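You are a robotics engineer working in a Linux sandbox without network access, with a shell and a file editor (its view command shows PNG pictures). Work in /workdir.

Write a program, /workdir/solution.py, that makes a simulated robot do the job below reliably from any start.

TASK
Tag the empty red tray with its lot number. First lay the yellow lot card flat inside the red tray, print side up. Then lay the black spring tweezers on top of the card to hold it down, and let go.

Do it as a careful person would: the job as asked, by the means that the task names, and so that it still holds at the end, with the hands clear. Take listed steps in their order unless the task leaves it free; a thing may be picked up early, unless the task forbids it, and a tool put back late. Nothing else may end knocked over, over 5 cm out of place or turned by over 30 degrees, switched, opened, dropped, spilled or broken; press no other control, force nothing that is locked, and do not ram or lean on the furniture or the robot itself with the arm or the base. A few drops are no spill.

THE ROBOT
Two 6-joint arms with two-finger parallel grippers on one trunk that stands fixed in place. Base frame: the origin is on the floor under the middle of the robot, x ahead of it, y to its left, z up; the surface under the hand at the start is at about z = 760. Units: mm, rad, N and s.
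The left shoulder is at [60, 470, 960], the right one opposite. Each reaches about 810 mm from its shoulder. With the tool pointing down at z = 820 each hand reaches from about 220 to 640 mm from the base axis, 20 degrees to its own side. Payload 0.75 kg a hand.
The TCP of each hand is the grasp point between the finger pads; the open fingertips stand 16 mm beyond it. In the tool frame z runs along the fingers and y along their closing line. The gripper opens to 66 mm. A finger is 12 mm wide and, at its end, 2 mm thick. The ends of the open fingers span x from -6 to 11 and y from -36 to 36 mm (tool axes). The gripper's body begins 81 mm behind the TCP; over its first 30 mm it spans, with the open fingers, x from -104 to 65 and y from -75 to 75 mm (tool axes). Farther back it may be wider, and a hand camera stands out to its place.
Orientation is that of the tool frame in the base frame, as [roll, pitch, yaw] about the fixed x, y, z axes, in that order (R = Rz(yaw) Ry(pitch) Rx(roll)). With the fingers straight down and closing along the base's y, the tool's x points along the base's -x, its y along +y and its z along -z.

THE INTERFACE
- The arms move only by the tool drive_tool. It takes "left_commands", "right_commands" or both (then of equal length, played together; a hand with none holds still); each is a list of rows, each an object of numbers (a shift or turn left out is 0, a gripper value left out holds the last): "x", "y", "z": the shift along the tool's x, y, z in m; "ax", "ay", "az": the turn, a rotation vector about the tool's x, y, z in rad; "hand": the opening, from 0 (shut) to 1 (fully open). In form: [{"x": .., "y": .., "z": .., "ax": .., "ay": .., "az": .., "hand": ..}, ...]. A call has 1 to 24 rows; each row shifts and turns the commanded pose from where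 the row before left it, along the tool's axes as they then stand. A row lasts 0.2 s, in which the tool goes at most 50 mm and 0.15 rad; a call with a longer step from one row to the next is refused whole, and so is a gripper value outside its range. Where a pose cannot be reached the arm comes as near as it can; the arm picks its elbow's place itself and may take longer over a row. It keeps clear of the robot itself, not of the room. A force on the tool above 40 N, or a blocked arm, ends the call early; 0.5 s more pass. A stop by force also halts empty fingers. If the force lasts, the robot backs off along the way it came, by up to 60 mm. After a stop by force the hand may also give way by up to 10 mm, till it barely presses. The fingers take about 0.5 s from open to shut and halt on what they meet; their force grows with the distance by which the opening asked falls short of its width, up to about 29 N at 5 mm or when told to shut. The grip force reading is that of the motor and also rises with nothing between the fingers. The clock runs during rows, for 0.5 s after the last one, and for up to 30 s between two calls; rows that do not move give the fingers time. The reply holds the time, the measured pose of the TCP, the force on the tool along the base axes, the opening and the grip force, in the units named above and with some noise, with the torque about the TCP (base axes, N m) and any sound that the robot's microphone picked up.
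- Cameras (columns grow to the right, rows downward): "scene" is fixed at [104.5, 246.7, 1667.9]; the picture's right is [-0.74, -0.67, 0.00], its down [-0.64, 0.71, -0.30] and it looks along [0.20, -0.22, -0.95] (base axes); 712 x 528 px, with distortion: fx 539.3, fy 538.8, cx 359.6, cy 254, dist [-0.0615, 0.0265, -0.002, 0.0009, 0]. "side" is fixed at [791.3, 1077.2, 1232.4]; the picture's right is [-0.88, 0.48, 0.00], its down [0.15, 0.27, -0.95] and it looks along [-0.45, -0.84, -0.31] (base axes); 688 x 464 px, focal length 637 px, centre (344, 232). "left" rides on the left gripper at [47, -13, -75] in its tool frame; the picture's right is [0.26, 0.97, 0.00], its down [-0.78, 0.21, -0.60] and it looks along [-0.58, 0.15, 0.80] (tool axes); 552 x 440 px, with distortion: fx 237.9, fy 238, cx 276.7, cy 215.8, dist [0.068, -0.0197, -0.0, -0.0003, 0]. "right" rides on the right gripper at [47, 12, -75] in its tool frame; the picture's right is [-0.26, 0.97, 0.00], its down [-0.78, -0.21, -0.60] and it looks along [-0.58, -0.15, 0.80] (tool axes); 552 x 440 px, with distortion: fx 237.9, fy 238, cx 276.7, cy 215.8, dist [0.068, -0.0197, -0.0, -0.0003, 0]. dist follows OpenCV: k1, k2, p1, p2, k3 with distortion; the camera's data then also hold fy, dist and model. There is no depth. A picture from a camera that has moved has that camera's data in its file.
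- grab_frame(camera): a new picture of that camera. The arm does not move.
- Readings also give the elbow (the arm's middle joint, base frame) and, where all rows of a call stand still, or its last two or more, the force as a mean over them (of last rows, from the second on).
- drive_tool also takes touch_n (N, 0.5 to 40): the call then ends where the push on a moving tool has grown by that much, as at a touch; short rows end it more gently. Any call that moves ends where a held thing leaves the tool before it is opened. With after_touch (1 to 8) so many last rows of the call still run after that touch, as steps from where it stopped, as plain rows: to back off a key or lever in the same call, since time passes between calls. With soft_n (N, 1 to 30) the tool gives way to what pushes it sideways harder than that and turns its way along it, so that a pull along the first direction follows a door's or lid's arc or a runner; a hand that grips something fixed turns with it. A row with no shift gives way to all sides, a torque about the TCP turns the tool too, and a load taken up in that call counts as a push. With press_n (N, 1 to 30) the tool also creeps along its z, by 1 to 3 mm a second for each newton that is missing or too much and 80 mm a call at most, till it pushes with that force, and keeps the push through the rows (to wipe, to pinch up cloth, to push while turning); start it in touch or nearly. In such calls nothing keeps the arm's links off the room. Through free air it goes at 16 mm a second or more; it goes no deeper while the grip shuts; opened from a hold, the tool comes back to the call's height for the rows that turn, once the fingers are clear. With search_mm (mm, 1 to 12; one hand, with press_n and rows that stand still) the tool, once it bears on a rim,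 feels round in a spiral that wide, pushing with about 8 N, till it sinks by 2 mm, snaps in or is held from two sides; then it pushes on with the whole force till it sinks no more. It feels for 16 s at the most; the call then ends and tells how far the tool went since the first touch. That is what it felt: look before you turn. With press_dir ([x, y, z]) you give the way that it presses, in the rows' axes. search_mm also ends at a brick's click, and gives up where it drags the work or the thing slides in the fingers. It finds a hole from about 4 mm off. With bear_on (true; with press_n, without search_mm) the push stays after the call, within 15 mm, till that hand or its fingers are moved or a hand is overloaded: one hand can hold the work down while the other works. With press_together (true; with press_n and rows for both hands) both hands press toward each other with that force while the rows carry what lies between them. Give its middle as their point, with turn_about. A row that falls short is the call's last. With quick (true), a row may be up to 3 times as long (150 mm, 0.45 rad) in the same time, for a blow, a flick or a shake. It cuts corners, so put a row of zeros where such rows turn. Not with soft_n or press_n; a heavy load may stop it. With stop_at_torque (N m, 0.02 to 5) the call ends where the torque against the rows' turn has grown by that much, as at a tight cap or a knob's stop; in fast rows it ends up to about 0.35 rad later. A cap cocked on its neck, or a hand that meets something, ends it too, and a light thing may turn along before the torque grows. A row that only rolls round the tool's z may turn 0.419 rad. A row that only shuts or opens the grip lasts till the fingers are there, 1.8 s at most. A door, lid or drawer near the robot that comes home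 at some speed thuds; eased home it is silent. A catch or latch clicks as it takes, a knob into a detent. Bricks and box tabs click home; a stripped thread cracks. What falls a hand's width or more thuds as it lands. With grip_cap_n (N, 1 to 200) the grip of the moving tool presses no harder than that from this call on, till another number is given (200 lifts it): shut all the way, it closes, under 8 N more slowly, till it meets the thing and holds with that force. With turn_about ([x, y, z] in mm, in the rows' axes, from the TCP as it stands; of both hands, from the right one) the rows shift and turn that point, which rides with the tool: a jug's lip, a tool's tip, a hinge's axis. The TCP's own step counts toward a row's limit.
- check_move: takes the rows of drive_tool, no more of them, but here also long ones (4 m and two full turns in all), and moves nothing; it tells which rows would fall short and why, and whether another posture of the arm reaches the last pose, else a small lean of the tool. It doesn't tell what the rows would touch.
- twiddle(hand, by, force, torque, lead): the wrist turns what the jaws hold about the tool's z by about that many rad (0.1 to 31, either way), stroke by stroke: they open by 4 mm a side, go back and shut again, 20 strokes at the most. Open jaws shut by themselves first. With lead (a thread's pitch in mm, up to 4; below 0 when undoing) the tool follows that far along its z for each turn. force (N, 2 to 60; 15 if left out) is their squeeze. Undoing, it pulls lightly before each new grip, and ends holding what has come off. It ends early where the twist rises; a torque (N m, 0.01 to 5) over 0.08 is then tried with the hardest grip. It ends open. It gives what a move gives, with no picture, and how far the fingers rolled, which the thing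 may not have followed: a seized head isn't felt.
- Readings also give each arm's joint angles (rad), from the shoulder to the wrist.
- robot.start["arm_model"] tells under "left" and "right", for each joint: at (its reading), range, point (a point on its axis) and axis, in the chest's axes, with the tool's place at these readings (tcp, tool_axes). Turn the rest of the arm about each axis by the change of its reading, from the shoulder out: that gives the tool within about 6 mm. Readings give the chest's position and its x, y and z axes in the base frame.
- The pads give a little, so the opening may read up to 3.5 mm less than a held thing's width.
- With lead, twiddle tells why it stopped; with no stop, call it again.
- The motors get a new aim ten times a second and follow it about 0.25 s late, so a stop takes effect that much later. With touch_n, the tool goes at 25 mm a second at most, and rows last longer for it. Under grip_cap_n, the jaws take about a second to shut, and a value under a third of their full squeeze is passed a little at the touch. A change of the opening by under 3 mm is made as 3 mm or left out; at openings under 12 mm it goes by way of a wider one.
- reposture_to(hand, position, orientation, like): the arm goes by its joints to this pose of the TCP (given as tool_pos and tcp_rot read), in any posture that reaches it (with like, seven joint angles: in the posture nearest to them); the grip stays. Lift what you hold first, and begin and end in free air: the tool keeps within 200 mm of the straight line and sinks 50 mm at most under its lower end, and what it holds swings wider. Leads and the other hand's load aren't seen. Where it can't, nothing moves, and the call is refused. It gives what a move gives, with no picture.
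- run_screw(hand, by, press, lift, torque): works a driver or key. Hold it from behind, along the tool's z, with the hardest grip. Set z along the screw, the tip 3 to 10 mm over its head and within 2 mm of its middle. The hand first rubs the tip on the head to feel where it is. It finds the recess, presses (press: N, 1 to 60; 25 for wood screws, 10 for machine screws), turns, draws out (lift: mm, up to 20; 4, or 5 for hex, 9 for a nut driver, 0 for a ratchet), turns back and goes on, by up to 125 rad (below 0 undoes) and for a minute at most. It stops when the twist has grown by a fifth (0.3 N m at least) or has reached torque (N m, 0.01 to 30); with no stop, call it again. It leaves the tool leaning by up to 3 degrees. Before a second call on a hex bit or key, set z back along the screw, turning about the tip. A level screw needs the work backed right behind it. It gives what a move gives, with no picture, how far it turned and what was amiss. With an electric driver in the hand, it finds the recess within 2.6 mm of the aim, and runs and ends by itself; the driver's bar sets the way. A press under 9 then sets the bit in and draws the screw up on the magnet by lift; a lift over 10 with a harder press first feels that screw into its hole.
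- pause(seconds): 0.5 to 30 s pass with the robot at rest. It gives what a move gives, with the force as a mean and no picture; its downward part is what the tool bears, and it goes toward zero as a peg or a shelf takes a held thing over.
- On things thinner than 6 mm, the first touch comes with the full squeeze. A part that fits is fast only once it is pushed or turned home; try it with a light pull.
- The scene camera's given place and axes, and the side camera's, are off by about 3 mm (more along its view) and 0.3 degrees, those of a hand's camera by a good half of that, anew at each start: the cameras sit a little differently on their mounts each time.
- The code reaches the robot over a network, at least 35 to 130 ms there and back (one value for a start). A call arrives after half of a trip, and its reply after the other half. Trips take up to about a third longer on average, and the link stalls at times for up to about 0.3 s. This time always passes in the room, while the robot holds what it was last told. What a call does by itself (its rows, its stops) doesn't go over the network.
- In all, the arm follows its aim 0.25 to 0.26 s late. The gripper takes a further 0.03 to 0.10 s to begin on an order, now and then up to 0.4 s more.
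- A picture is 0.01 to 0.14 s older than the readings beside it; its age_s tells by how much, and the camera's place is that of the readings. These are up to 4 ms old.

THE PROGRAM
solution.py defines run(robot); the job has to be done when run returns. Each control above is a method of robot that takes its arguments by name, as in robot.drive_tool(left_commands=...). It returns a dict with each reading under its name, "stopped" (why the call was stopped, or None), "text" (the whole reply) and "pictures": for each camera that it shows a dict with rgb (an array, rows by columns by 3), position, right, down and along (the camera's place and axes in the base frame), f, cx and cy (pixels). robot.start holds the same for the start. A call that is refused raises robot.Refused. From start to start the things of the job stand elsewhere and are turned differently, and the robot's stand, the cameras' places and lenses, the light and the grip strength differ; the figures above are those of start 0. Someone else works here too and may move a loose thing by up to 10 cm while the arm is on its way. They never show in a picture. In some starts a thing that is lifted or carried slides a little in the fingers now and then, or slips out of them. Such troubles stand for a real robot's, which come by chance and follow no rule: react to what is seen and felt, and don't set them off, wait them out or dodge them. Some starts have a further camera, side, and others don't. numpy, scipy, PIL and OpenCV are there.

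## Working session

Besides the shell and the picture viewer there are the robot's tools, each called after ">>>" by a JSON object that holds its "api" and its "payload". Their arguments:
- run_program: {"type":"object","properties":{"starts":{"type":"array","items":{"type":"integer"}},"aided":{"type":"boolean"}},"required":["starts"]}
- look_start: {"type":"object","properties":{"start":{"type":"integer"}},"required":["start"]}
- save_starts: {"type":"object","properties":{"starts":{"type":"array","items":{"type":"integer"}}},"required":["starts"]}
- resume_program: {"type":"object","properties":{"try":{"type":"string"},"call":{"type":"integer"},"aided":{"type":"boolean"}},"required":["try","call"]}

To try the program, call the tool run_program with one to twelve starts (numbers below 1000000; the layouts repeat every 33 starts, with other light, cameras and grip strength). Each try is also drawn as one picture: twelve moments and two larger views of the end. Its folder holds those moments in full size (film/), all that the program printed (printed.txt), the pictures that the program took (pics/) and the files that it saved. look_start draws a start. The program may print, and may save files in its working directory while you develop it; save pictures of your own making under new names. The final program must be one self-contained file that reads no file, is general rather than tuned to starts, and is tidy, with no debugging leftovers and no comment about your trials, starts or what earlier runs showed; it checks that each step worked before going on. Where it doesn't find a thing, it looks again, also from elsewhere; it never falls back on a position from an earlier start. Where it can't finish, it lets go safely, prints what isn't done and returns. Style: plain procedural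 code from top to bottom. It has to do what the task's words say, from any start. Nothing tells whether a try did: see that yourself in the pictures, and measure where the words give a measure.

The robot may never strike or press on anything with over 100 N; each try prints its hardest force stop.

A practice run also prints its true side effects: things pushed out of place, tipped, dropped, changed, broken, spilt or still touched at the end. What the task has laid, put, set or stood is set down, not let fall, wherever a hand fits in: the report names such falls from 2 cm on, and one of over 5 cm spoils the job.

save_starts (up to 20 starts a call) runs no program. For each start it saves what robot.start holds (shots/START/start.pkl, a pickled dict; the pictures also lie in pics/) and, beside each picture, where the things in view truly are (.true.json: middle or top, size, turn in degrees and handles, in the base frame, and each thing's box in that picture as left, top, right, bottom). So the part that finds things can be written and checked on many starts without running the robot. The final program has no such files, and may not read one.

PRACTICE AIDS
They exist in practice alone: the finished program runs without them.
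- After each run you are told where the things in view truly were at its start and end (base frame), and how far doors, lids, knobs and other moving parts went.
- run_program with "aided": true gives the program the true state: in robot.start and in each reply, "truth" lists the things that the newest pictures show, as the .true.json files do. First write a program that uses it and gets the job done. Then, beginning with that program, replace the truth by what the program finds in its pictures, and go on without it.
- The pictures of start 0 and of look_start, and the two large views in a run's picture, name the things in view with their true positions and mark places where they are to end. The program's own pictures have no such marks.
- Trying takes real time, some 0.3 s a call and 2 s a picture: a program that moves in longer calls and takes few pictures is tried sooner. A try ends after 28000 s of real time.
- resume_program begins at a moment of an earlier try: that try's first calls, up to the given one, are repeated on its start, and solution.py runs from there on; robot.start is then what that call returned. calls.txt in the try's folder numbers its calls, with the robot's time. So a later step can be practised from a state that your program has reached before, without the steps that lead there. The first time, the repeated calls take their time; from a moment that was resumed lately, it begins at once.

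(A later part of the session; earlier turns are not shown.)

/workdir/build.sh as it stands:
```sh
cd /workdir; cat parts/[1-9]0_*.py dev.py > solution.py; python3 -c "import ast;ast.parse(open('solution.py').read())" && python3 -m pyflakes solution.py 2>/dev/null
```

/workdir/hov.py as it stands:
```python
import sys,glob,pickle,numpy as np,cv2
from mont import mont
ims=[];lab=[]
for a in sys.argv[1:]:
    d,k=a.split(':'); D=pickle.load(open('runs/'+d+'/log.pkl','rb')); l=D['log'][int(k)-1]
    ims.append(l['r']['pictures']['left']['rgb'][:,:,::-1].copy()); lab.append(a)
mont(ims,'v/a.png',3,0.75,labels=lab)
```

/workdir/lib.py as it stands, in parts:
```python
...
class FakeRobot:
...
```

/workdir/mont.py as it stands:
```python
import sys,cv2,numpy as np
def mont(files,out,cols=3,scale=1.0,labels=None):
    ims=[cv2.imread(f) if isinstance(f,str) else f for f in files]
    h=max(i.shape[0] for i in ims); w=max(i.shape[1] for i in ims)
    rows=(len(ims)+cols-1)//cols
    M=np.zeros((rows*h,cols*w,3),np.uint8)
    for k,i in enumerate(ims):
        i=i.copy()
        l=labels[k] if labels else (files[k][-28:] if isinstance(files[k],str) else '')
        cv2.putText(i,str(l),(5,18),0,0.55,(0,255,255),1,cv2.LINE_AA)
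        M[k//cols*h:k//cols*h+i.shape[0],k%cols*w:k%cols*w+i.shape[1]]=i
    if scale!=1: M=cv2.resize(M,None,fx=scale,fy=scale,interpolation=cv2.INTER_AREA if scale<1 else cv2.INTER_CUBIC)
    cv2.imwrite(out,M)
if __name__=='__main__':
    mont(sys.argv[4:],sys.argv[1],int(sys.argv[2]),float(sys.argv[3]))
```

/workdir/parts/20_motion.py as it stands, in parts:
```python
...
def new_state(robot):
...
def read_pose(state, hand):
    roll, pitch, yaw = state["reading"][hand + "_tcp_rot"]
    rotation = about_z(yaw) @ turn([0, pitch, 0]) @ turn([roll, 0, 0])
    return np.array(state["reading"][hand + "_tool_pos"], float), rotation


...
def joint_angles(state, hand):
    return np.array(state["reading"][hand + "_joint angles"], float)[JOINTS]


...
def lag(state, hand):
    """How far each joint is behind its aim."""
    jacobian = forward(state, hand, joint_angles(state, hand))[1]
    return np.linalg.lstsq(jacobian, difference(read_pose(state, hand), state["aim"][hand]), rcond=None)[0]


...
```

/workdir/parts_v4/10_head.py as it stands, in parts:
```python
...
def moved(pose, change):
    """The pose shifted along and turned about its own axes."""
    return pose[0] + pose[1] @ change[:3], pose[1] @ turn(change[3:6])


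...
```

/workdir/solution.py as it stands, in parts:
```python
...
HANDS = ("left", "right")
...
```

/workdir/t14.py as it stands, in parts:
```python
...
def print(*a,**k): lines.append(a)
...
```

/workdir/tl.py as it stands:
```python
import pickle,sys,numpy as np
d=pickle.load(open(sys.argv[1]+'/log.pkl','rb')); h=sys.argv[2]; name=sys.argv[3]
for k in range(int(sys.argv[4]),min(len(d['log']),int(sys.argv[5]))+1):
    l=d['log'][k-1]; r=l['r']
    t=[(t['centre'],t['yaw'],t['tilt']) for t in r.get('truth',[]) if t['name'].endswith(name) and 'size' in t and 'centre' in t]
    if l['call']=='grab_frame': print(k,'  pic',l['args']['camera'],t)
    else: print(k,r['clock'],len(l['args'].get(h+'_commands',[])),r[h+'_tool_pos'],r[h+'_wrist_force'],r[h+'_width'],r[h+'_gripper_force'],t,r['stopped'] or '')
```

```bash
cd /workdir && export OMP_NUM_THREADS=1 OPENBLAS_NUM_THREADS=1; python3 tl.py runs/022_start50 left "reject tray" 5 14 | cut -c1-150; python3 tl.py runs/022_start50 left "reject tray" 24 36 | cut -c1-150; grep "^\[\(9\|1[0-3]\|2[3-9]\|3[0-2]\)\]" runs/022_start50/trace.txt | cut -c1-130; python3 hov.py 022_start50:4 022_start50:8 022_start50:12
```

```text
5 102.7 6 [362.9, 178.1, 831.8] [-9.2, 8.6, 4.1] 13.8 0.0 [([387.0, 55.0, 780.0], 17.0, 0)] 
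6 103.6 2 [364.2, 171.6, 835.5] [-2.1, 1.6, -8.6] 13.8 0.0 [([387.0, 55.0, 780.0], 17.0, 0)] 
7 104.6 2 [363.8, 170.5, 837.4] [13.0, -8.2, -4.7] 13.8 0.1 [([387.0, 55.0, 780.0], 17.0, 0)] 
8   pic left [([387.0, 55.0, 780.0], 17.0, 0)]
9 106.5 5 [366.9, 177.1, 794.1] [3.0, -2.1, 5.5] 13.8 0.0 [([387.0, 55.0, 780.0], 17.0, 0)] 
10 107.5 2 [363.7, 175.2, 793.3] [9.2, -5.1, -7.2] 13.8 0.0 [([387.0, 55.0, 780.0], 17.0, 0)] 
11 108.4 2 [366.5, 171.4, 799.7] [-2.0, 1.1, -8.1] 13.8 0.0 [([387.0, 55.0, 780.0], 17.0, 0)] 
12   pic left [([387.0, 55.0, 780.0], 17.0, 0)]
13 110.0 3 [366.4, 178.0, 788.5] [4.4, -1.4, 5.3] 0.0 22.1 [([387.0, 55.0, 780.0], 17.0, 0)] 
14 111.1 2 [365.5, 176.6, 788.0] [2.8, -2.0, 5.3] 27.9 0.0 [([387.0, 55.0, 780.0], 17.0, 0)] 
24 129.5 2 [367.6, 172.1, 796.5] [1.0, 0.1, -6.0] 14.0 0.1 [([387.0, 55.0, 780.0], 17.0, 0)] 
25 130.5 2 [367.6, 168.9, 799.6] [10.6, -6.0, -6.9] 13.7 0.1 [([387.0, 55.0, 780.0], 17.0, 0)] 
26 131.4 2 [366.3, 169.8, 801.9] [11.9, -6.4, -7.5] 14.0 0.1 [([387.0, 55.0, 780.0], 17.0, 0)] 
27   pic left [([387.0, 55.0, 780.0], 17.0, 0)]
28 133.0 3 [367.3, 173.9, 788.2] [-9.7, 7.7, 6.0] 0.0 21.4 [([387.0, 55.0, 780.0], 17.0, 0)] 
29 134.0 2 [366.8, 170.4, 789.4] [0.6, 0.3, -6.4] 0.0 21.9 [([387.0, 55.0, 780.0], 17.0, 0)] 
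30 134.9 2 [367.4, 167.8, 795.6] [10.7, -7.0, -8.8] 0.0 22.2 [([387.0, 55.0, 780.0], 17.0, 0)] 
31 135.9 2 [365.3, 168.4, 795.2] [7.9, -5.2, -8.2] 0.0 22.2 [([387.0, 55.0, 780.0], 17.0, 0)] 
32 137.2 4 [366.5, 175.6, 776.1] [3.0, -3.3, 6.1] 0.0 22.1 [([387.0, 55.0, 780.0], 17.0, 0)] 
33 138.8 4 [369.5, 174.4, 773.1] [-6.4, 6.3, 5.7] 0.0 22.1 [([387.0, 55.0, 780.0], 17.0, 0)] 
34 140.2 4 [369.2, 174.1, 773.0] [12.8, -6.8, -5.4] 0.0 22.0 [([387.0, 55.0, 780.0], 17.0, 0)] 
35 141.5 4 [369.5, 174.1, 773.1] [-8.5, 9.8, 21.6] 0.0 22.1 [([387.0, 55.0, 780.0], 17.0, 0)] 
36 144.3 11 [358.2, 207.9, 774.0] [8.9, -10.9, -2.7] 0.0 21.4 [([387.0, 55.0, 780.0], 17.0, 0)] 
[9]    correct [365.62 170.29 801.26] [ 1.28  6.81 -7.16] [3.0, -2.1, 5.5]
[10]    correct [365.62 170.29 801.26] [-1.92  4.91 -7.96] [9.2, -5.1, -7.2]
[11]    correct [365.62 170.29 801.26] [ 0.88  1.11 -1.56] [-2.0, 1.1, -8.1]
[12]   tweezers seen [-1.16 -0.82  0.  ] likeness 0.94 lean 0.04
[13]    correct [364.6  169.05 796.93] [ 1.8   8.95 -8.43] [4.4, -1.4, 5.3]
[13] Setback: the left hand did not get to its place
[23]    correct [365.25 169.94 801.26] [ 3.25  6.66 -5.96] [-9.7, 5.6, 6.1]
[24]    correct [365.25 169.94 801.26] [ 2.35  2.16 -4.76] [1.0, 0.1, -6.0]
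[25]    correct [365.25 169.94 801.26] [ 2.35 -1.04 -1.66] [10.6, -6.0, -6.9]
[26]    correct [365.25 169.94 801.26] [ 1.05 -0.14  0.64] [11.9, -6.4, -7.5]
[27]   tweezers seen [ 0.   -1.46  0.  ] likeness 0.92 lean 0.00
[28]    correct [365.53 168.6  795.31] [ 1.77  5.3  -7.11] [-9.7, 7.7, 6.0]
[29]    correct [365.53 168.6  795.31] [ 1.27  1.8  -5.91] [0.6, 0.3, -6.4]
[30]    correct [365.53 168.6  795.31] [ 1.87 -0.8   0.29] [10.7, -7.0, -8.8]
[31]    correct [365.53 168.6  795.31] [-0.23 -0.2  -0.11] [7.9, -5.2, -8.2]
```

View /workdir/v/a.png

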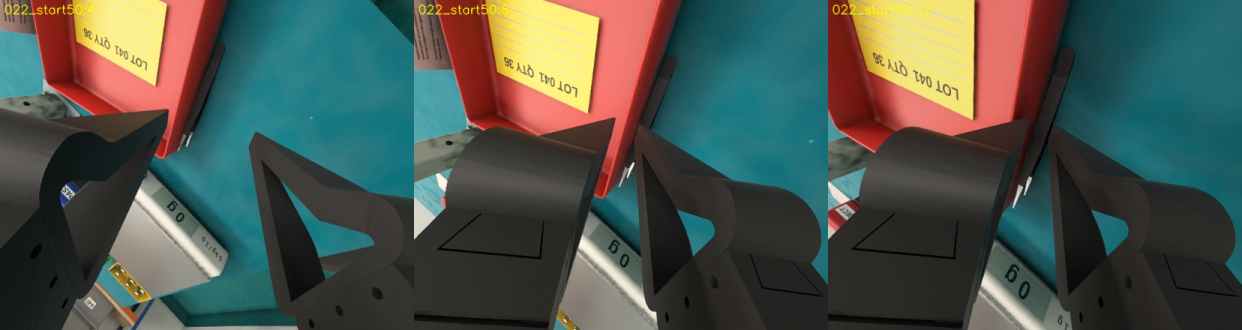

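```bash
cd /workdir && export OMP_NUM_THREADS=1 OPENBLAS_NUM_THREADS=1; cat > lagl.py <<'E'
from lib import *
def lags(d,hand='left'):
    D=pickle.load(open(d+'/log.pkl','rb')); rob=FakeRobot(D['start']); st=new_state(rob)
    for k,l in enumerate(D['log'],1):
        if l['call']!='drive_tool': continue
        q0=joint_angles(st,hand); st['reading']=l['r']; rows=l['args'].get(hand+'_commands')
        if not rows: continue
        for r in rows: st['aim'][hand]=moved(st['aim'][hand],np.array([r['x']*1000,r['y']*1000,r['z']*1000,r['ax'],r['ay'],r['az']]))
        if l['r']['stopped']: st['aim'][hand]=read_pose(st,hand)
        yield k,len(rows),joint_angles(st,hand),joint_angles(st,hand)-q0,lag(st,hand),l['r']
if __name__=='__main__':
    np.set_printoptions(precision=0,suppress=True,formatter={'float':lambda x:'%5.0f'%x})
    for k,n,q,dq,lg,r in lags('runs/'+sys.argv[1]):
        if int(sys.argv[2])<=k<=int(sys.argv[3]): print(k,n,'q',np.degrees(q),'dq',dq*1000,'lag',lg*1000)
E
python3 lagl.py 022_start50 3 13;  python3 lagl.py 022_start50 28 34; echo; python3 lagl.py 018_start50 30 42
```

```text
3 13 q [   34     6   126    31    32    26] dq [ 1169   503   201   543 -1007  1113] lag [   27     6    -9    12   -16    17]
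5 6 q [   36    17   119    35    30    19] dq [   44   199  -129    68   -38  -117] lag [   15     2   -12    26    -8   -12]
6 2 q [   37    17   118    35    30    19] dq [   11     0   -14     5     0   -10] lag [   17   -32    -3    21    -9    -3]
7 2 q [   37    17   118    35    30    19] dq [    1    -6     2     0     0     0] lag [   18   -35     9    19    -8    -4]
9 5 q [   36    24   118    42    26    11] dq [  -17   114     5   115   -68  -140] lag [    9    -2     8    28    -7   -18]
10 2 q [   36    24   118    42    26    10] dq [    7     0     3     2    -2    -3] lag [   13   -37     4    25    -4   -15]
11 2 q [   36    23   118    43    26    10] dq [    3   -11    -5     9    -2   -14] lag [   16   -38    -5    19    -4    -3]
13 3 q [   36    24   118    43    25    10] dq [  -10    23     7     5   -14     0] lag [   19    -5     8    33    -8   -11]
28 3 q [   36    25   118    44    25     8] dq [   -7    37    -5     7   -10    -4] lag [   13    -4    -8    22    -4    -8]
29 2 q [   36    25   118    44    25     8] dq [    7     0    -3    12     0   -15] lag [   18   -39    -5     8    -5    10]
30 2 q [   37    24   118    44    25     8] dq [    4   -16     1    -3    -2     8] lag [   17   -38     5    11    -3     0]
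31 2 q [   37    24   118    44    25     8] dq [    3    -3     7     1    -2    -1] lag [   15   -37     3    10    -0     3]
32 4 q [   36    27   118    47    24     5] dq [  -17    49     2    53   -19   -60] lag [   11    -8     5     5    -3    11]
33 4 q [   36    27   118    48    23     4] dq [    0    12    -7    12   -11   -17] lag [   17    -2    -4    31    -8   -16]
34 4 q [   36    27   118    50    23     2] dq [   -2     0     3    28    -3   -26] lag [   19   -30     9    15    -9    -3]

31 11 q [   16    18   101    -1    63    36] dq [  870   699  -244   -17  -461  1302] lag [    5    12   -13     0     4     4]
33 6 q [   15    22   106    -1    54    35] dq [   -4    67    80     7  -140   -16] lag [   -3    12    10     5    -7    -5]
35 5 q [   16    26   107    -1    49    35] dq [    4    70    25    -2   -96     7] lag [    1    15    11     6   -12    -3]
37 5 q [   15    29   107    -0    46    35] dq [   -6    50     6     9   -54   -14] lag [    2    13     7    -4    -8     7]
38 5 q [   15    29   107    -1    45    35] dq [    0     9     0    -4   -10     5] lag [    6    24     8    -9   -17     7]
39 2 q [   15    29   107    -1    45    35] dq [    0     0     0    -1    -2     0] lag [    6    18     7    -9   -10     7]
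40 2 q [   15    29   107    -1    45    35] dq [    2     0     0     0     2     2] lag [    6    12     6    -9    -4     7]
41 2 q [   15    29   107    -1    45    35] dq [    0     0     0     0     0     0] lag [    6     6     6    -6     1     7]
42 2 q [   15    29   107    -1    45    35] dq [    0     0     2    -6     1     5] lag [    5     7     5    -2    -0     1]
```

```bash
cd /workdir && export OMP_NUM_THREADS=1 OPENBLAS_NUM_THREADS=1; cat > res.py <<'E'
# append to solution.py the aims that a try had at a call, for resume_program
from lib import *
d,n=sys.argv[1],int(sys.argv[2])
D=pickle.load(open('runs/'+d+'/log.pkl','rb')); st=new_state(FakeRobot(D['start']))
for l in D['log'][:n]:
    if l['call']!='drive_tool': continue
    st['reading']=l['r']
    for hand in HANDS:
        rows=l['args'].get(hand+'_commands')
        if not rows: continue
        for r in rows: st['aim'][hand]=moved(st['aim'][hand],np.array([r['x']*1000,r['y']*1000,r['z']*1000,r['ax'],r['ay'],r['az']]))
        if l['r']['stopped']: st['aim'][hand]=read_pose(st,hand)
A={h:(st['aim'][h][0].tolist(),st['aim'][h][1].tolist()) for h in HANDS}
open('solution.py','a').write(f'''
_ns = new_state
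def new_state(robot):
    s = _ns(robot); s["aim"] = {{h: (np.array(a), np.array(b)) for h, (a, b) in {A}.items()}}
    return s
''')
E
sh build.sh; python3 res.py 017_start50 55
```

```text
(no output)
```

>>> {"api": "resume_program", "payload": {"try": "017_start50", "call": 55, "aided": true}}

```text
start 50: the program ran to its end; ended at 272 s after 109 calls; force stops 0; side effects: reject tray was pushed out of place; picture: runs/023_start50/film.png
truly, at the start (base frame, mm): lot 041 route card middle [420.0, -83.0, 827.0], turned -90.0 degrees; red reject tray top [368.0, 157.0, 764.0], turned 6.0 degrees; tweezers middle [442.0, 360.0, 761.0], turned 25.0 degrees; bench lamp switch middle [542.0, -30.0, 1090.0], turned to 12.0 degrees (shut -12.0, open 12.0); tweezer leg middle [439.0, 358.0, 770.0], turned to 10.6 degrees (shut 11.0, open 0.0); box of nitrile gloves middle [420.0, -143.0, 793.0], turned -90.0 degrees; tare key middle [528.0, 160.0, 786.0], slid to -0.0 (shut 0.0, open 2.0); bench scale middle [650.0, 240.0, 786.0], turned -90.0 degrees; red reject tray middle [368.0, 157.0, 780.0], turned 6.0 degrees; pass stamp middle [720.0, 70.0, 795.0], turned -90.0 degrees; reject stamp middle [720.0, -10.0, 795.0], turned -90.0 degrees
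truly, at the end (base frame, mm): lot 041 route card middle [400.0, 34.0, 765.0], turned -73.0 degrees; red reject tray top [388.0, 54.0, 764.0], turned 16.0 degrees; tweezers middle [382.0, 24.0, 771.0], turned -63.0 degrees; plastic separator sheet middle [430.0, -551.0, 800.0], turned -90.0 degrees; cardboard cover sheet middle [469.0, -533.0, 803.0], turned -90.0 degrees; circuit board panel middle [365.0, -385.0, 769.0], turned 179.0 degrees
truly, parts that move: bench lamp switch turns from -12 (shut) to 12 (open) degrees: 12 at the start, 12 to 12 on the way, 12 at the end; tweezer leg turns from 11 (shut) to 0 (open) degrees: 10.6 at the start, -0 to 10.7 on the way, 10.7 at the end; tare key slides from 0 (shut) to 2 (open) mm: -0 at the start, -0 to -0 on the way, -0 at the end
The card lies in the tray and the tweezers lie on it.
```

```bash
cd /workdir && grep -v "correct\|laying\|ute card\|sight\|tweezers?\|survey\|ease\|seen" runs/023_start50/trace.txt | cut -c1-130 | head -50
```

```text
[0] start keys True
[2] empty grip 22.4 0.0
[2] way 7.0 clear 4.5 gap 0 hold -22 [  0.   0. -26.]
[2] drag (13.0, array([-11.36,  38.35,   0.  ]))
[2] tweezers [391.16 164.17 760.  ] False lean 0.00 like 0.92 cramped True
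[4]   tweezers found 110.0 [-7.25  7.1   0.  ] 0.9964698465565496 False lean -0.00
[16]   touch 2.0 [ 0.85  2.42 -2.85] 4.4 [2.1, -0.1, 5.5]
[17]   touch 5.0 [ 2.95  1.12 -4.85] 4.4 [-8.7, 8.0, 6.8]
[18]   touch 8.0 [ 0.65  1.92 -9.55] 4.4 [1.2, 0.3, 4.0]
[19]   touch 11.0 [  0.85   2.02 -10.45] 4.4 [-0.9, 5.6, 13.3]
[19]    truth pressed 19 tweezers [389.0, 166.0, 761.0] 17.0 0 [760.0, 762.0]
[20]    truth dragged 20 tweezers [389.0, 166.0, 761.0] 17.0 0 [760.0, 762.0]
[25] way 7.4 clear 4.3 gap 0 hold -22 [  0.   0. -26.]
[25] drag (13.0, array([-11.58,  38.29,   0.  ]))
[25] tweezers [391.08 163.82 760.  ] False lean 0.00 like 0.89 cramped True
[27]   tweezers found 110.0 [-6.99  6.63  0.  ] 0.9957879524338058 False lean -0.00
[36]   touch 2.0 [ 3.36  1.73 -1.83] 6.1 [1.2, -2.8, 6.0]
[37]   touch 5.0 [ 0.36  1.43 -5.53] 6.1 [-0.4, 1.2, 5.1]
[38]   touch 8.0 [ 1.66  1.73 -6.23] 6.1 [1.5, -0.9, 9.8]
[38]    truth pressed 38 tweezers [389.0, 166.0, 761.0] 17.0 1 [760.0, 762.0]
[39]    truth dragged 39 tweezers [390.0, 166.0, 761.0] 17.0 0 [760.0, 762.0]
[44] way 7.5 clear 4.2 gap 0 hold -22 [  0.   0. -26.]
[44] drag (13.0, array([-11.3 ,  38.37,   0.  ]))
[44] tweezers [392.58 163.96 760.  ] False lean -0.00 like 0.89 cramped True
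[46]   tweezers found 110.0 [-7.53  6.88  0.  ] 0.9964997787920592 False lean -0.00
[54]   touch 2.0 [ 2.36  1.12 -3.08] 6.0 [-10.9, 6.4, 5.8]
[55]   touch 5.0 [-0.34  1.62 -8.28] 6.0 [2.2, -1.1, 5.3]
[56]   touch 8.0 [ 0.36  2.12 -9.68] 6.0 [-6.4, 6.8, 5.7]
[57]   touch 11.0 [ 2.76 -0.48 -9.78] 6.0 [-8.7, 8.1, 9.5]
[58]   touch 14.0 [ 2.86 -0.18 -9.78] 6.0 [1.2, -1.2, 11.9]
[58]    truth pressed 58 tweezers [391.0, 165.0, 761.0] 17.0 1 [760.0, 763.0]
[59]    truth dragged 59 tweezers [391.0, 165.0, 761.0] 17.0 0 [760.0, 762.0]
[64] way 7.9 clear 4.0 gap 0 hold -22 [  0.   0. -26.]
[64] drag (13.0, array([-10.78,  38.52,   0.  ]))
[64] tweezers [394.08 162.87 760.  ] False lean -0.00 like 0.89 cramped True
[66]   tweezers found 110.0 [-9.13  6.63  0.  ] 0.9974072397175027 False lean -0.01
[74]   touch 2.0 [ 2.32  1.28 -2.19] 5.1 [-9.7, 9.5, 7.7]
[75]   touch 5.0 [ 1.72  1.58 -4.29] 5.1 [2.4, -1.0, 7.0]
[76]   touch 8.0 [ 2.12  1.58 -5.09] 5.1 [0.9, 1.2, 13.2]
[76]    truth pressed 76 tweezers [391.0, 164.0, 761.0] 17.0 6 [760.0, 763.0]
[77]    truth dragged 77 tweezers [392.0, 165.0, 765.0] 15.0 90 [760.0, 770.0]
[82] way 16.6 clear 0.4 gap 21 hold 0 [  0.   0. -33.]
[82] tweezers [391.94 168.06 760.  ] False lean -0.00 like 0.81 cramped False
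[84]   tweezers found 110.0 [-13.37   4.35   0.  ] 0.9818842744636483 True lean 0.00
[92]   touch 2.0 [ 2.51  0.2  -0.13] 4.7 [-11.5, 7.3, 10.0]
[94] tweezers width 0.1 [ 4.01 -0.3   0.97]
[94]    truth taken 94 tweezers [392.0, 164.0, 771.0] 13.0 126 [761.0, 782.0]
[96]    truth carried 96 tweezers [394.0, 22.0, 880.0] -56.0 126 [869.0, 891.0]
[102]   touch 2.0 [1.85 2.71 3.32] 6.8 [-15.3, 15.0, 12.2]
[105]    truth set 105 tweezers [392.0, 31.0, 776.0] -61.0 127 [766.0, 787.0]
```

```bash
cd /workdir && sh build.sh && wc -l solution.py parts/* && cat build.sh && cat parts/10_head.py parts/20_motion.py
```

```text
(no output)
```

```bash
cd /workdir && cat parts/30_vision.py
```

```text
# ------------------------------------------------------------------ pictures

def look(state, camera):
    """A new picture. A hand's camera is placed by the joints' offsets as far as they are known."""
    view = prepared(state["robot"].grab_frame(camera=camera)["pictures"][camera])
    if camera in HANDS:
        read, pose = read_pose(state, camera), tool_pose(state, camera)
        twist = pose[1] @ read[1].T
        view["place"] = pose[0] + twist @ (view["place"] - read[0])
        view["axes"] = view["axes"] @ twist.T
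        play = forward(state, camera, joint_angles(state, camera))[1] * OFFSET_SPREAD
        play[:3] += np.cross(play[3:].T, view["place"] - pose[0]).T
        view["play"] = play
        for side in (-1, 1):
            view["fingers"] |= within(view, pose, finger_shape(state["reading"][camera + "_width"], side), 3)
    return view


def prepared(picture):
    """A picture with its camera's matrices and its colour masks."""
    rgb = cv2.GaussianBlur(picture["rgb"].astype(np.float32), (0, 0), 0.7)
    red, green, blue = np.moveaxis(rgb, 2, 0)
    value = rgb.max(2)
    saturation = (value - rgb.min(2)) / (value + 6.0)
    view = {
        "place": np.array(picture["position"], float),
        "axes": np.array([picture["right"], picture["down"], picture["along"]], float),
        "matrix": np.array([[picture["f"], 0, picture["cx"]],
                            [0, picture.get("fy", picture["f"]), picture["cy"]], [0, 0, 1.0]]),
        "dist": np.array(picture.get("dist", np.zeros(5)), float),
        "yellow": ((np.minimum(red, green) - blue > 0.27 * value + 4) & (value > 60)
                   & (np.abs(red - green) < 0.28 * value)),
        "red": (red - np.maximum(green, blue) > 0.22 * value + 4) & (np.abs(green - blue) < 0.25 * value),
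        "teal": (np.minimum(green, blue) - red > 0.33 * value) & (green > 0.72 * blue),
        "chroma": value - rgb.min(2),
        "value": value,
    }
    view["coloured"] = view["teal"] | view["red"] | view["yellow"]
    view["grey"] = ndimage.binary_opening(~view["coloured"], iterations=2)
    view["robot"] = ndimage.binary_opening((value < 85) & (saturation < 0.3), iterations=2)
    view["fingers"] = np.zeros(value.shape, bool)
    return view


def ideal(view, points):
    """Where points lie in an undistorted picture of focal length 1."""
    local = (np.atleast_2d(points) - view["place"]) @ view["axes"].T
    return local[:, :2] / np.maximum(local[:, 2:], 1.0)


def pixels(view, points):
    x, y = np.clip(ideal(view, points), -2.0, 2.0).T
    k1, k2, p1, p2, _ = view["dist"]
    square = x * x + y * y
    bounded = np.minimum(square, 2.5)
    gain = 1 + k1 * bounded + k2 * bounded ** 2
    bent = np.c_[x * gain + 2 * p1 * x * y + p2 * (square + 2 * x * x),
                 y * gain + p1 * (square + 2 * y * y) + 2 * p2 * x * y]
    return bent * np.diag(view["matrix"])[:2] + view["matrix"][:2, 2]


def undistorted(view, spots):
    spots = np.asarray(spots, float).reshape(-1, 1, 2)
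    return cv2.undistortPoints(spots, view["matrix"], view["dist"]).reshape(-1, 2)


def on_level(view, spots, z):
    """Where the rays through these pixels meet the height z."""
    rays = np.c_[undistorted(view, spots), np.ones(len(spots))] @ view["axes"]
    return view["place"] + rays * ((z - view["place"][2]) / np.minimum(rays[:, 2], -0.02))[:, None]


def sample(view, layer, points, outside=0.0):
    spots = pixels(view, points)
    return ndimage.map_coordinates(layer.astype(np.float32), spots.T[::-1], order=1, cval=outside)


def placed(pose, shape):
    return pose[0] + shape @ pose[1].T


def slab(size, bottom, top, radius=0.0):
    """Corners of a flat block about the origin; `radius` rounds its upright edges."""
    corners = []
    for quarter, signs in enumerate([(1, 1), (-1, 1), (-1, -1), (1, -1)]):
        for angle in np.linspace(0, np.pi / 2, 4 if radius else 1) + quarter * np.pi / 2:
            corners.append(signs * (size[:2] / 2 - radius) + radius * level_dir(angle)[:2])
    return np.array([[x, y, z] for z in (bottom, top) for x, y in corners])


def tweezers_legs(on_side, lean):
    """The corners of each leg. The origin is on the ground under the middle, x runs to the points;
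    `lean` raises the points, or below 0 the other end, as on the tray's rim."""
    widths = [(-61, 7.0), (-59, 8.2), (-47, 8.4), (-15, 10.0), (5, 10.0), (20, 8.6), (37, 5.2), (61, 1.0)]
    lower = np.array([[x, side * width / 2, z] for x, width in widths for side in (-1, 1) for z in (0.0, 1.5)])
    legs = [lower, lower[8:] + np.outer(1.2 + 0.185 * (lower[8:, 0] + 47), UP)]
    if on_side:
        legs = [(leg @ turn([np.pi / 2, 0, 0]).T + [0, 5.7, 5.0]) @ about_z(0.092).T for leg in legs]
    return [leg @ turn([0, lean, 0]) + UP * TWEEZERS_HALF * abs(np.sin(lean)) for leg in legs]


def finger_shape(opening, side):
    """Points on the last 55 mm of a finger, in the tool frame."""
    return np.array([[2.5 + x * (8 + 0.3 * up), side * (opening / 2 + y * (2 + 0.5 * up)), TIP - up]
                     for up in (0, 20, 40, 55) for x in (-1, 1) for y in (0, 1)])


CARD_SHAPE = slab(CARD, 0.0, 2.0)
BOX_SHAPE = slab(BOX, 0.0, BOX[2])
TRAY_SHAPE = slab(TRAY, 0.0, TRAY[2], 9.0)


def outline(view, mask, hidden):
    """Undistorted points on a mask's outer edge, save those beside what may hide it."""
    fine = cv2.resize(cv2.GaussianBlur(mask.astype(np.float32), (0, 0), 0.8), None, fx=3, fy=3)
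    contours = cv2.findContours((fine > 0.5).astype(np.uint8), cv2.RETR_EXTERNAL, cv2.CHAIN_APPROX_NONE)[0]
    if not contours:
        return np.zeros((0, 2))
    spots = (np.vstack([contour[:, 0] for contour in contours])[::3] - 1) / 3.0
    unsure = ndimage.binary_dilation(hidden, iterations=3)
    unsure[:3] = unsure[-3:] = unsure[:, :3] = unsure[:, -3:] = True
    columns, rows = np.clip(np.rint(spots).astype(int), 0, np.array(mask.shape[::-1]) - 1).T
    spots = spots[~unsure[rows, columns]]
    return undistorted(view, spots) if len(spots) else spots


def outside_hull(corners, points):
    """How far points lie outside the convex hull of the corners (below 0: inside)."""
    hull = corners[cv2.convexHull(corners.astype(np.float32), returnPoints=False)[:, 0]]
    edges = np.roll(hull, -1, 0) - hull
    normals = np.c_[edges[:, 1], -edges[:, 0]] / (np.linalg.norm(edges, axis=1)[:, None] + 1e-12)
    return (points @ normals.T - (hull * normals).sum(1)).max(1)


def fit(view, points, shape, guess, spread, coarse=8.0, play=0.0):
    """Fit a convex shape near `guess` to an outline. `spread` tells how far it may stray along
    and about its own axes, `play` how far the joints that carry the camera may. The outline may
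    lie a little inside or outside the true edge, as blur and glare make it.

    Returns the pose, the share of the outline that it explains, and the joints' change."""
    if len(points) < 30:
        return guess, 0.0, np.zeros(6)
    spread = np.r_[spread, 0.15, np.full(6, play)]
    free = np.flatnonzero(spread)

    def misfit(amounts):
        change = amounts * spread
        camera = view
        if play:
            place, axes = displaced((view["place"], view["axes"].T), view["play"] @ change[7:])
            camera = {"place": place, "axes": axes.T}
        corners = ideal(camera, placed(moved(guess, change), shape))
        return outside_hull(corners, points) * view["matrix"][0, 0] - change[6]

    amounts = np.zeros(len(spread))
    for scale in np.r_[np.geomspace(coarse, 0.8, 14), [0.8] * 6]:
        errors = misfit(amounts)
        slopes = np.array([misfit(amounts + 1e-3 * np.eye(len(spread))[k]) - errors for k in free]).T / 1e-3
        weights = 200.0 / len(points) / (1 + (errors / scale) ** 2)
        step = np.linalg.solve(slopes.T @ (slopes * weights[:, None]) + np.eye(len(free)),
                               slopes.T @ (errors * weights) + amounts[free])
        amounts[free] -= step / max(1.0, np.abs(step).max())
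    change = amounts * spread
    share = float(np.mean(np.abs(misfit(amounts)) < 1.3))
    return moved(guess, change), share, change[7:] * OFFSET_SPREAD


def patches(mask, least):
    """The connected parts of a mask with at least so many pixels, largest first."""
    labels, _ = ndimage.label(mask)
    sizes = np.bincount(labels.ravel())[1:]
    return [labels == k + 1 for k in np.argsort(-sizes)[:8] if sizes[k] >= least]


def footprint(view, mask, z):
    """Middle, long-axis heading and sides of the rectangle round a mask at height z."""
    points = on_level(view, np.argwhere(mask & ~ndimage.binary_erosion(mask))[:, ::-1], z)
    middle, sides, angle = cv2.minAreaRect(points[:, :2].astype(np.float32))
    return np.r_[middle, z], np.radians(angle + (0 if sides[0] > sides[1] else 90)), sorted(sides)[::-1]


def within(view, pose, shape, margin):
    """Mask of the picture where a shape would be seen, grown by `margin` pixels."""
    mask = np.zeros(view["value"].shape, np.uint8)
    cv2.fillConvexPoly(mask, cv2.convexHull(np.rint(pixels(view, placed(pose, shape))).astype(np.int32)), 1)
    return cv2.distanceTransform(1 - mask, cv2.DIST_L2, 3) <= margin


def in_work_area(point):
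    return 180 < point[0] < 690 and abs(point[1]) < 640


# ------------------------------------------------------------ finding things

def find_tray(view):
    for mask in patches(view["red"], 1500):
        middle, yaw, sides = footprint(view, mask, BENCH_Z + TRAY[2] / 2)
        if not (in_work_area(middle) and 170 < sides[0] < 300 and sides[1] > 110):
            continue
        middle[2] = BENCH_Z
        points = outline(view, mask, view["robot"] | view["yellow"])
        fits = [fit(view, points, TRAY_SHAPE, (middle, about_z(yaw + extra)), [40, 40, 4, 0, 0, 0.5])
                for extra in (0, np.pi / 2)]
        pose, share, _ = max(fits, key=lambda found: found[1])
        if share > 0.6:
            return np.r_[pose[0][:2], BENCH_Z], pose[1]
    return None


def tray_outline(view, tray, margin):
    """The outline of whatever part of the tray is in sight near a known pose."""
    parts = patches(view["red"] & within(view, tray, TRAY_SHAPE, margin), 1200)
    if not parts:
        return np.zeros((0, 2))
    return outline(view, np.any(parts, 0), view["robot"] | view["yellow"])


def card_mask(view):
    return ndimage.binary_closing(view["yellow"], iterations=4) | view["yellow"]


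def find_card(view):
    """The card's pose with its height and tilt free, and its outline; or None."""
    for mask in patches(card_mask(view), 400):
        middle, yaw, sides = footprint(view, mask, BENCH_Z + BOX[2] / 2)
        if not (in_work_area(middle) and 70 < sides[0] < 160 and 35 < sides[1] < 100):
            continue
        points = outline(view, mask, view["robot"])
        pose, share, _ = fit(view, points, CARD_SHAPE, (middle, about_z(yaw)), [30, 30, 40, 0.05, 0.05, 0.4])
        if share > 0.7:
            return pose, points
    return None


def card_outline(view, card, margin, hidden):
    """The outline of whatever part of the card is in sight near a known pose."""
    near = within(view, card, CARD_SHAPE, margin)
    parts = [part for part in patches(card_mask(view), 150) if (part & near).sum() > 0.5 * part.sum()]
    return outline(view, np.any(parts, 0), hidden) if parts else np.zeros((0, 2))


def box_mask(view):
    return ~(view["teal"] | view["red"] | view["robot"]) & (view["value"] > 45)


def refit_box(view, guess, spread):
    band = within(view, guess, BOX_SHAPE, view["matrix"][0, 0] * 14 / np.linalg.norm(guess[0] - view["place"]))
    mask = ndimage.binary_opening(box_mask(view), iterations=1)
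    parts = patches(mask & band, 500)
    if not parts:
        return guess, 0.0
    points = outline(view, parts[0], view["robot"] | view["yellow"] | (mask & ~band))
    return fit(view, points, BOX_SHAPE, guess, spread, 3.0)[:2]


def top_view(view, layer, middle, half, z, grid, outside=0.0):
    """A layer of the picture as seen from above on the level z; rows run along x."""
    xs, ys = (middle[k] + np.arange(-half[k], half[k] + 0.1, grid) for k in range(2))
    points = np.stack(np.broadcast_arrays(xs[:, None], ys[None, :], z), -1)
    return sample(view, layer, points.reshape(-1, 3), outside).reshape(len(xs), len(ys)), points


def turned_grid(reach, grid, yaw):
    offsets = np.arange(-reach, reach + 0.1, grid)
    x, y = offsets[:, None], offsets[None, :]
    return x * np.cos(yaw) + y * np.sin(yaw), y * np.cos(yaw) - x * np.sin(yaw)


def mean_over(layer, region):
    return cv2.filter2D(layer, -1, region.astype(np.float32) / region.sum(), borderType=cv2.BORDER_REPLICATE)


def find_box(view, card):
    """The box under the card: the block that best fills the pale patch round it."""
    top = BENCH_Z + BOX[2]
    pale, points = top_view(view, box_mask(view), card[0], (240, 240), top, 4.0)
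    near = np.linalg.norm(points - card[0], axis=2) < 125
    best = (0.0, None)
    for yaw in np.radians(np.arange(0, 180, 4)):
        along, across = turned_grid(152, 4.0, yaw)
        beyond = np.maximum(np.abs(along) - BOX[0] / 2, np.abs(across) - BOX[1] / 2)
        score = (mean_over(pale, beyond < 0) - 0.7 * mean_over(pale, (beyond > 0) & (beyond < 24))) * near
        spot = np.unravel_index(np.argmax(score), score.shape)
        if score[spot] > best[0]:
            best = (score[spot], (points[spot] - UP * BOX[2], about_z(yaw)))
    if best[0] < 0.4:
        return None
    pose = best[1]
    for _ in range(3):
        pose, share = refit_box(view, pose, [15, 15, 0, 0, 0, 0.15])
    return pose if share > 0.5 else None


def narrow_things(view, near):
    """How much colour narrow things take from the ground about them, and the same with pale ones
    counting less. The thin grey seam where red and teal blur together is left out."""
    scale = view["matrix"][0, 0] / np.linalg.norm(near - view["place"])
    disc = cv2.getStructuringElement(cv2.MORPH_ELLIPSE, (int(26 * scale) | 1,) * 2)
    chroma, value = (cv2.morphologyEx(cv2.GaussianBlur(view[name], (0, 0), 1.0), cv2.MORPH_CLOSE, disc)
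                     for name in ("chroma", "value"))
    loss = (chroma - view["chroma"]) / (chroma + 12)
    red, teal = (ndimage.distance_transform_edt(~ndimage.binary_opening(view[name])) for name in ("red", "teal"))
    broad = cv2.morphologyEx(loss, cv2.MORPH_OPEN, cv2.getStructuringElement(cv2.MORPH_ELLIPSE, (5, 5)))
    loss = np.where(np.maximum(red, teal) < 6 + 2 * scale, np.clip(1.4 * broad - 0.3, 0, 1), loss)
    return loss, loss * np.clip((1 - view["value"] / (value + 1)) / 0.15, 0.55, 1) * ~view["fingers"]


def match_tweezers(view, loss, guess):
    """Shift, turn and lean the tweezers until their legs best match the colour lost about `guess`.
    Tweezers are told by their pose, on_side, lean and the likeness of that match, from 0 to 1."""
    legs = np.vstack(tweezers_legs(guess["on_side"], guess["lean"]))
    band = within(view, guess["pose"], np.vstack([legs + corner for corner in slab(np.array([48, 30]), 0, 0)]), 0)
    spots = np.argwhere(band & ~view["fingers"])[::1 + band.sum() // 2500]
    if len(spots) < 200:
        return dict(guess, likeness=0.0)
    points, seen = undistorted(view, spots[:, ::-1]), loss[tuple(spots.T)]

    def changed(change):
        pose = moved(guess["pose"], np.array([change[0], change[1], 0, 0, 0, change[2] / 50]))
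        return dict(guess, pose=pose, lean=np.clip(guess["lean"] + change[3] / 50, -0.6, 0.6))

    def unlikeness(change):
        tweezers = changed(change)
        outside = [outside_hull(ideal(view, placed(tweezers["pose"], leg)), points)
                   for leg in tweezers_legs(tweezers["on_side"], tweezers["lean"])]
        spread = np.cov(0.5 - 0.5 * np.tanh(np.min(outside, 0) * view["matrix"][0, 0] / 1.3), seen)
        likeness = spread[0, 1] / np.sqrt(spread[0, 0] * max(spread[1, 1], 0.12 * spread[0, 0]) + 1e-5)
        return 0.12 * abs(tweezers["lean"]) - likeness

    simplex = np.vstack([np.zeros(4), np.diag([8.0, 3.0, 2.0, 6.0])])
    best = optimize.minimize(unlikeness, simplex[0], method="Nelder-Mead",
                             options={"initial_simplex": simplex, "xatol": 0.5, "fatol": 0.002})
    return dict(changed(best.x), likeness=-best.fun)


def find_tweezers(view, middle, half, z, faintest=0.2):
    """Whatever looks like the tweezers within `half` of `middle`, the likeliest first."""
    loss, dark = narrow_things(view, np.r_[middle[:2], z])
    bars, points = top_view(view, dark, middle, np.add(half, 50), z + 5, 2.0)
    clutter = bars + top_view(view, view["grey"] & ~view["fingers"], middle, np.add(half, 50), z + 5, 2.0, 0.5)[0]
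    scores = []
    for yaw in np.radians(np.arange(0, 180, 6)):
        along, across = turned_grid(50, 2.0, yaw)
        core = [mean_over(bars, (np.abs(along - shift) < 22) & (np.abs(across) < 4)) for shift in (-22, 22)]
        flanks = [mean_over(clutter, (np.abs(along) < 44) & (np.abs(across - shift) < 2)) for shift in (-16, 16)]
        scores.append(0.5 * np.minimum(*core) + 0.25 * np.add(*core) - 0.35 * np.maximum(*flanks))
    score, yaws = np.max(scores, 0), np.radians(6 * np.argmax(scores, 0))
    score[(np.abs(points[..., :2] - middle[:2]) > half).any(2)] = 0
    found = []
    while len(found) < 4 and score.max() > faintest:
        spot = np.unravel_index(np.argmax(score), score.shape)
        fits = []
        for on_side in (False, True):
            for yaw in yaws[spot] + np.array([0.0, np.pi]):
                pose = np.r_[points[spot][:2], z] + 14 * level_dir(yaw), about_z(yaw)
                rough = match_tweezers(view, loss, {"pose": pose, "on_side": on_side, "lean": 0.0})
                fits.append(match_tweezers(view, loss, rough))
        found.append(max(fits, key=lambda tweezers: tweezers["likeness"]))
        print("   tweezers?", points[spot], "score %.2f" % score[spot], np.array([f["likeness"] for f in fits]), "lean %.2f" % found[-1]["lean"])  #DEV
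        local = (points - points[spot]) @ about_z(yaws[spot])
        score[(np.abs(local[..., :2]) < (80, 25)).all(2)] = 0
    found.sort(key=lambda tweezers: -tweezers["likeness"])
    return [tweezers for tweezers in found if tweezers["likeness"] > 0.5]
```

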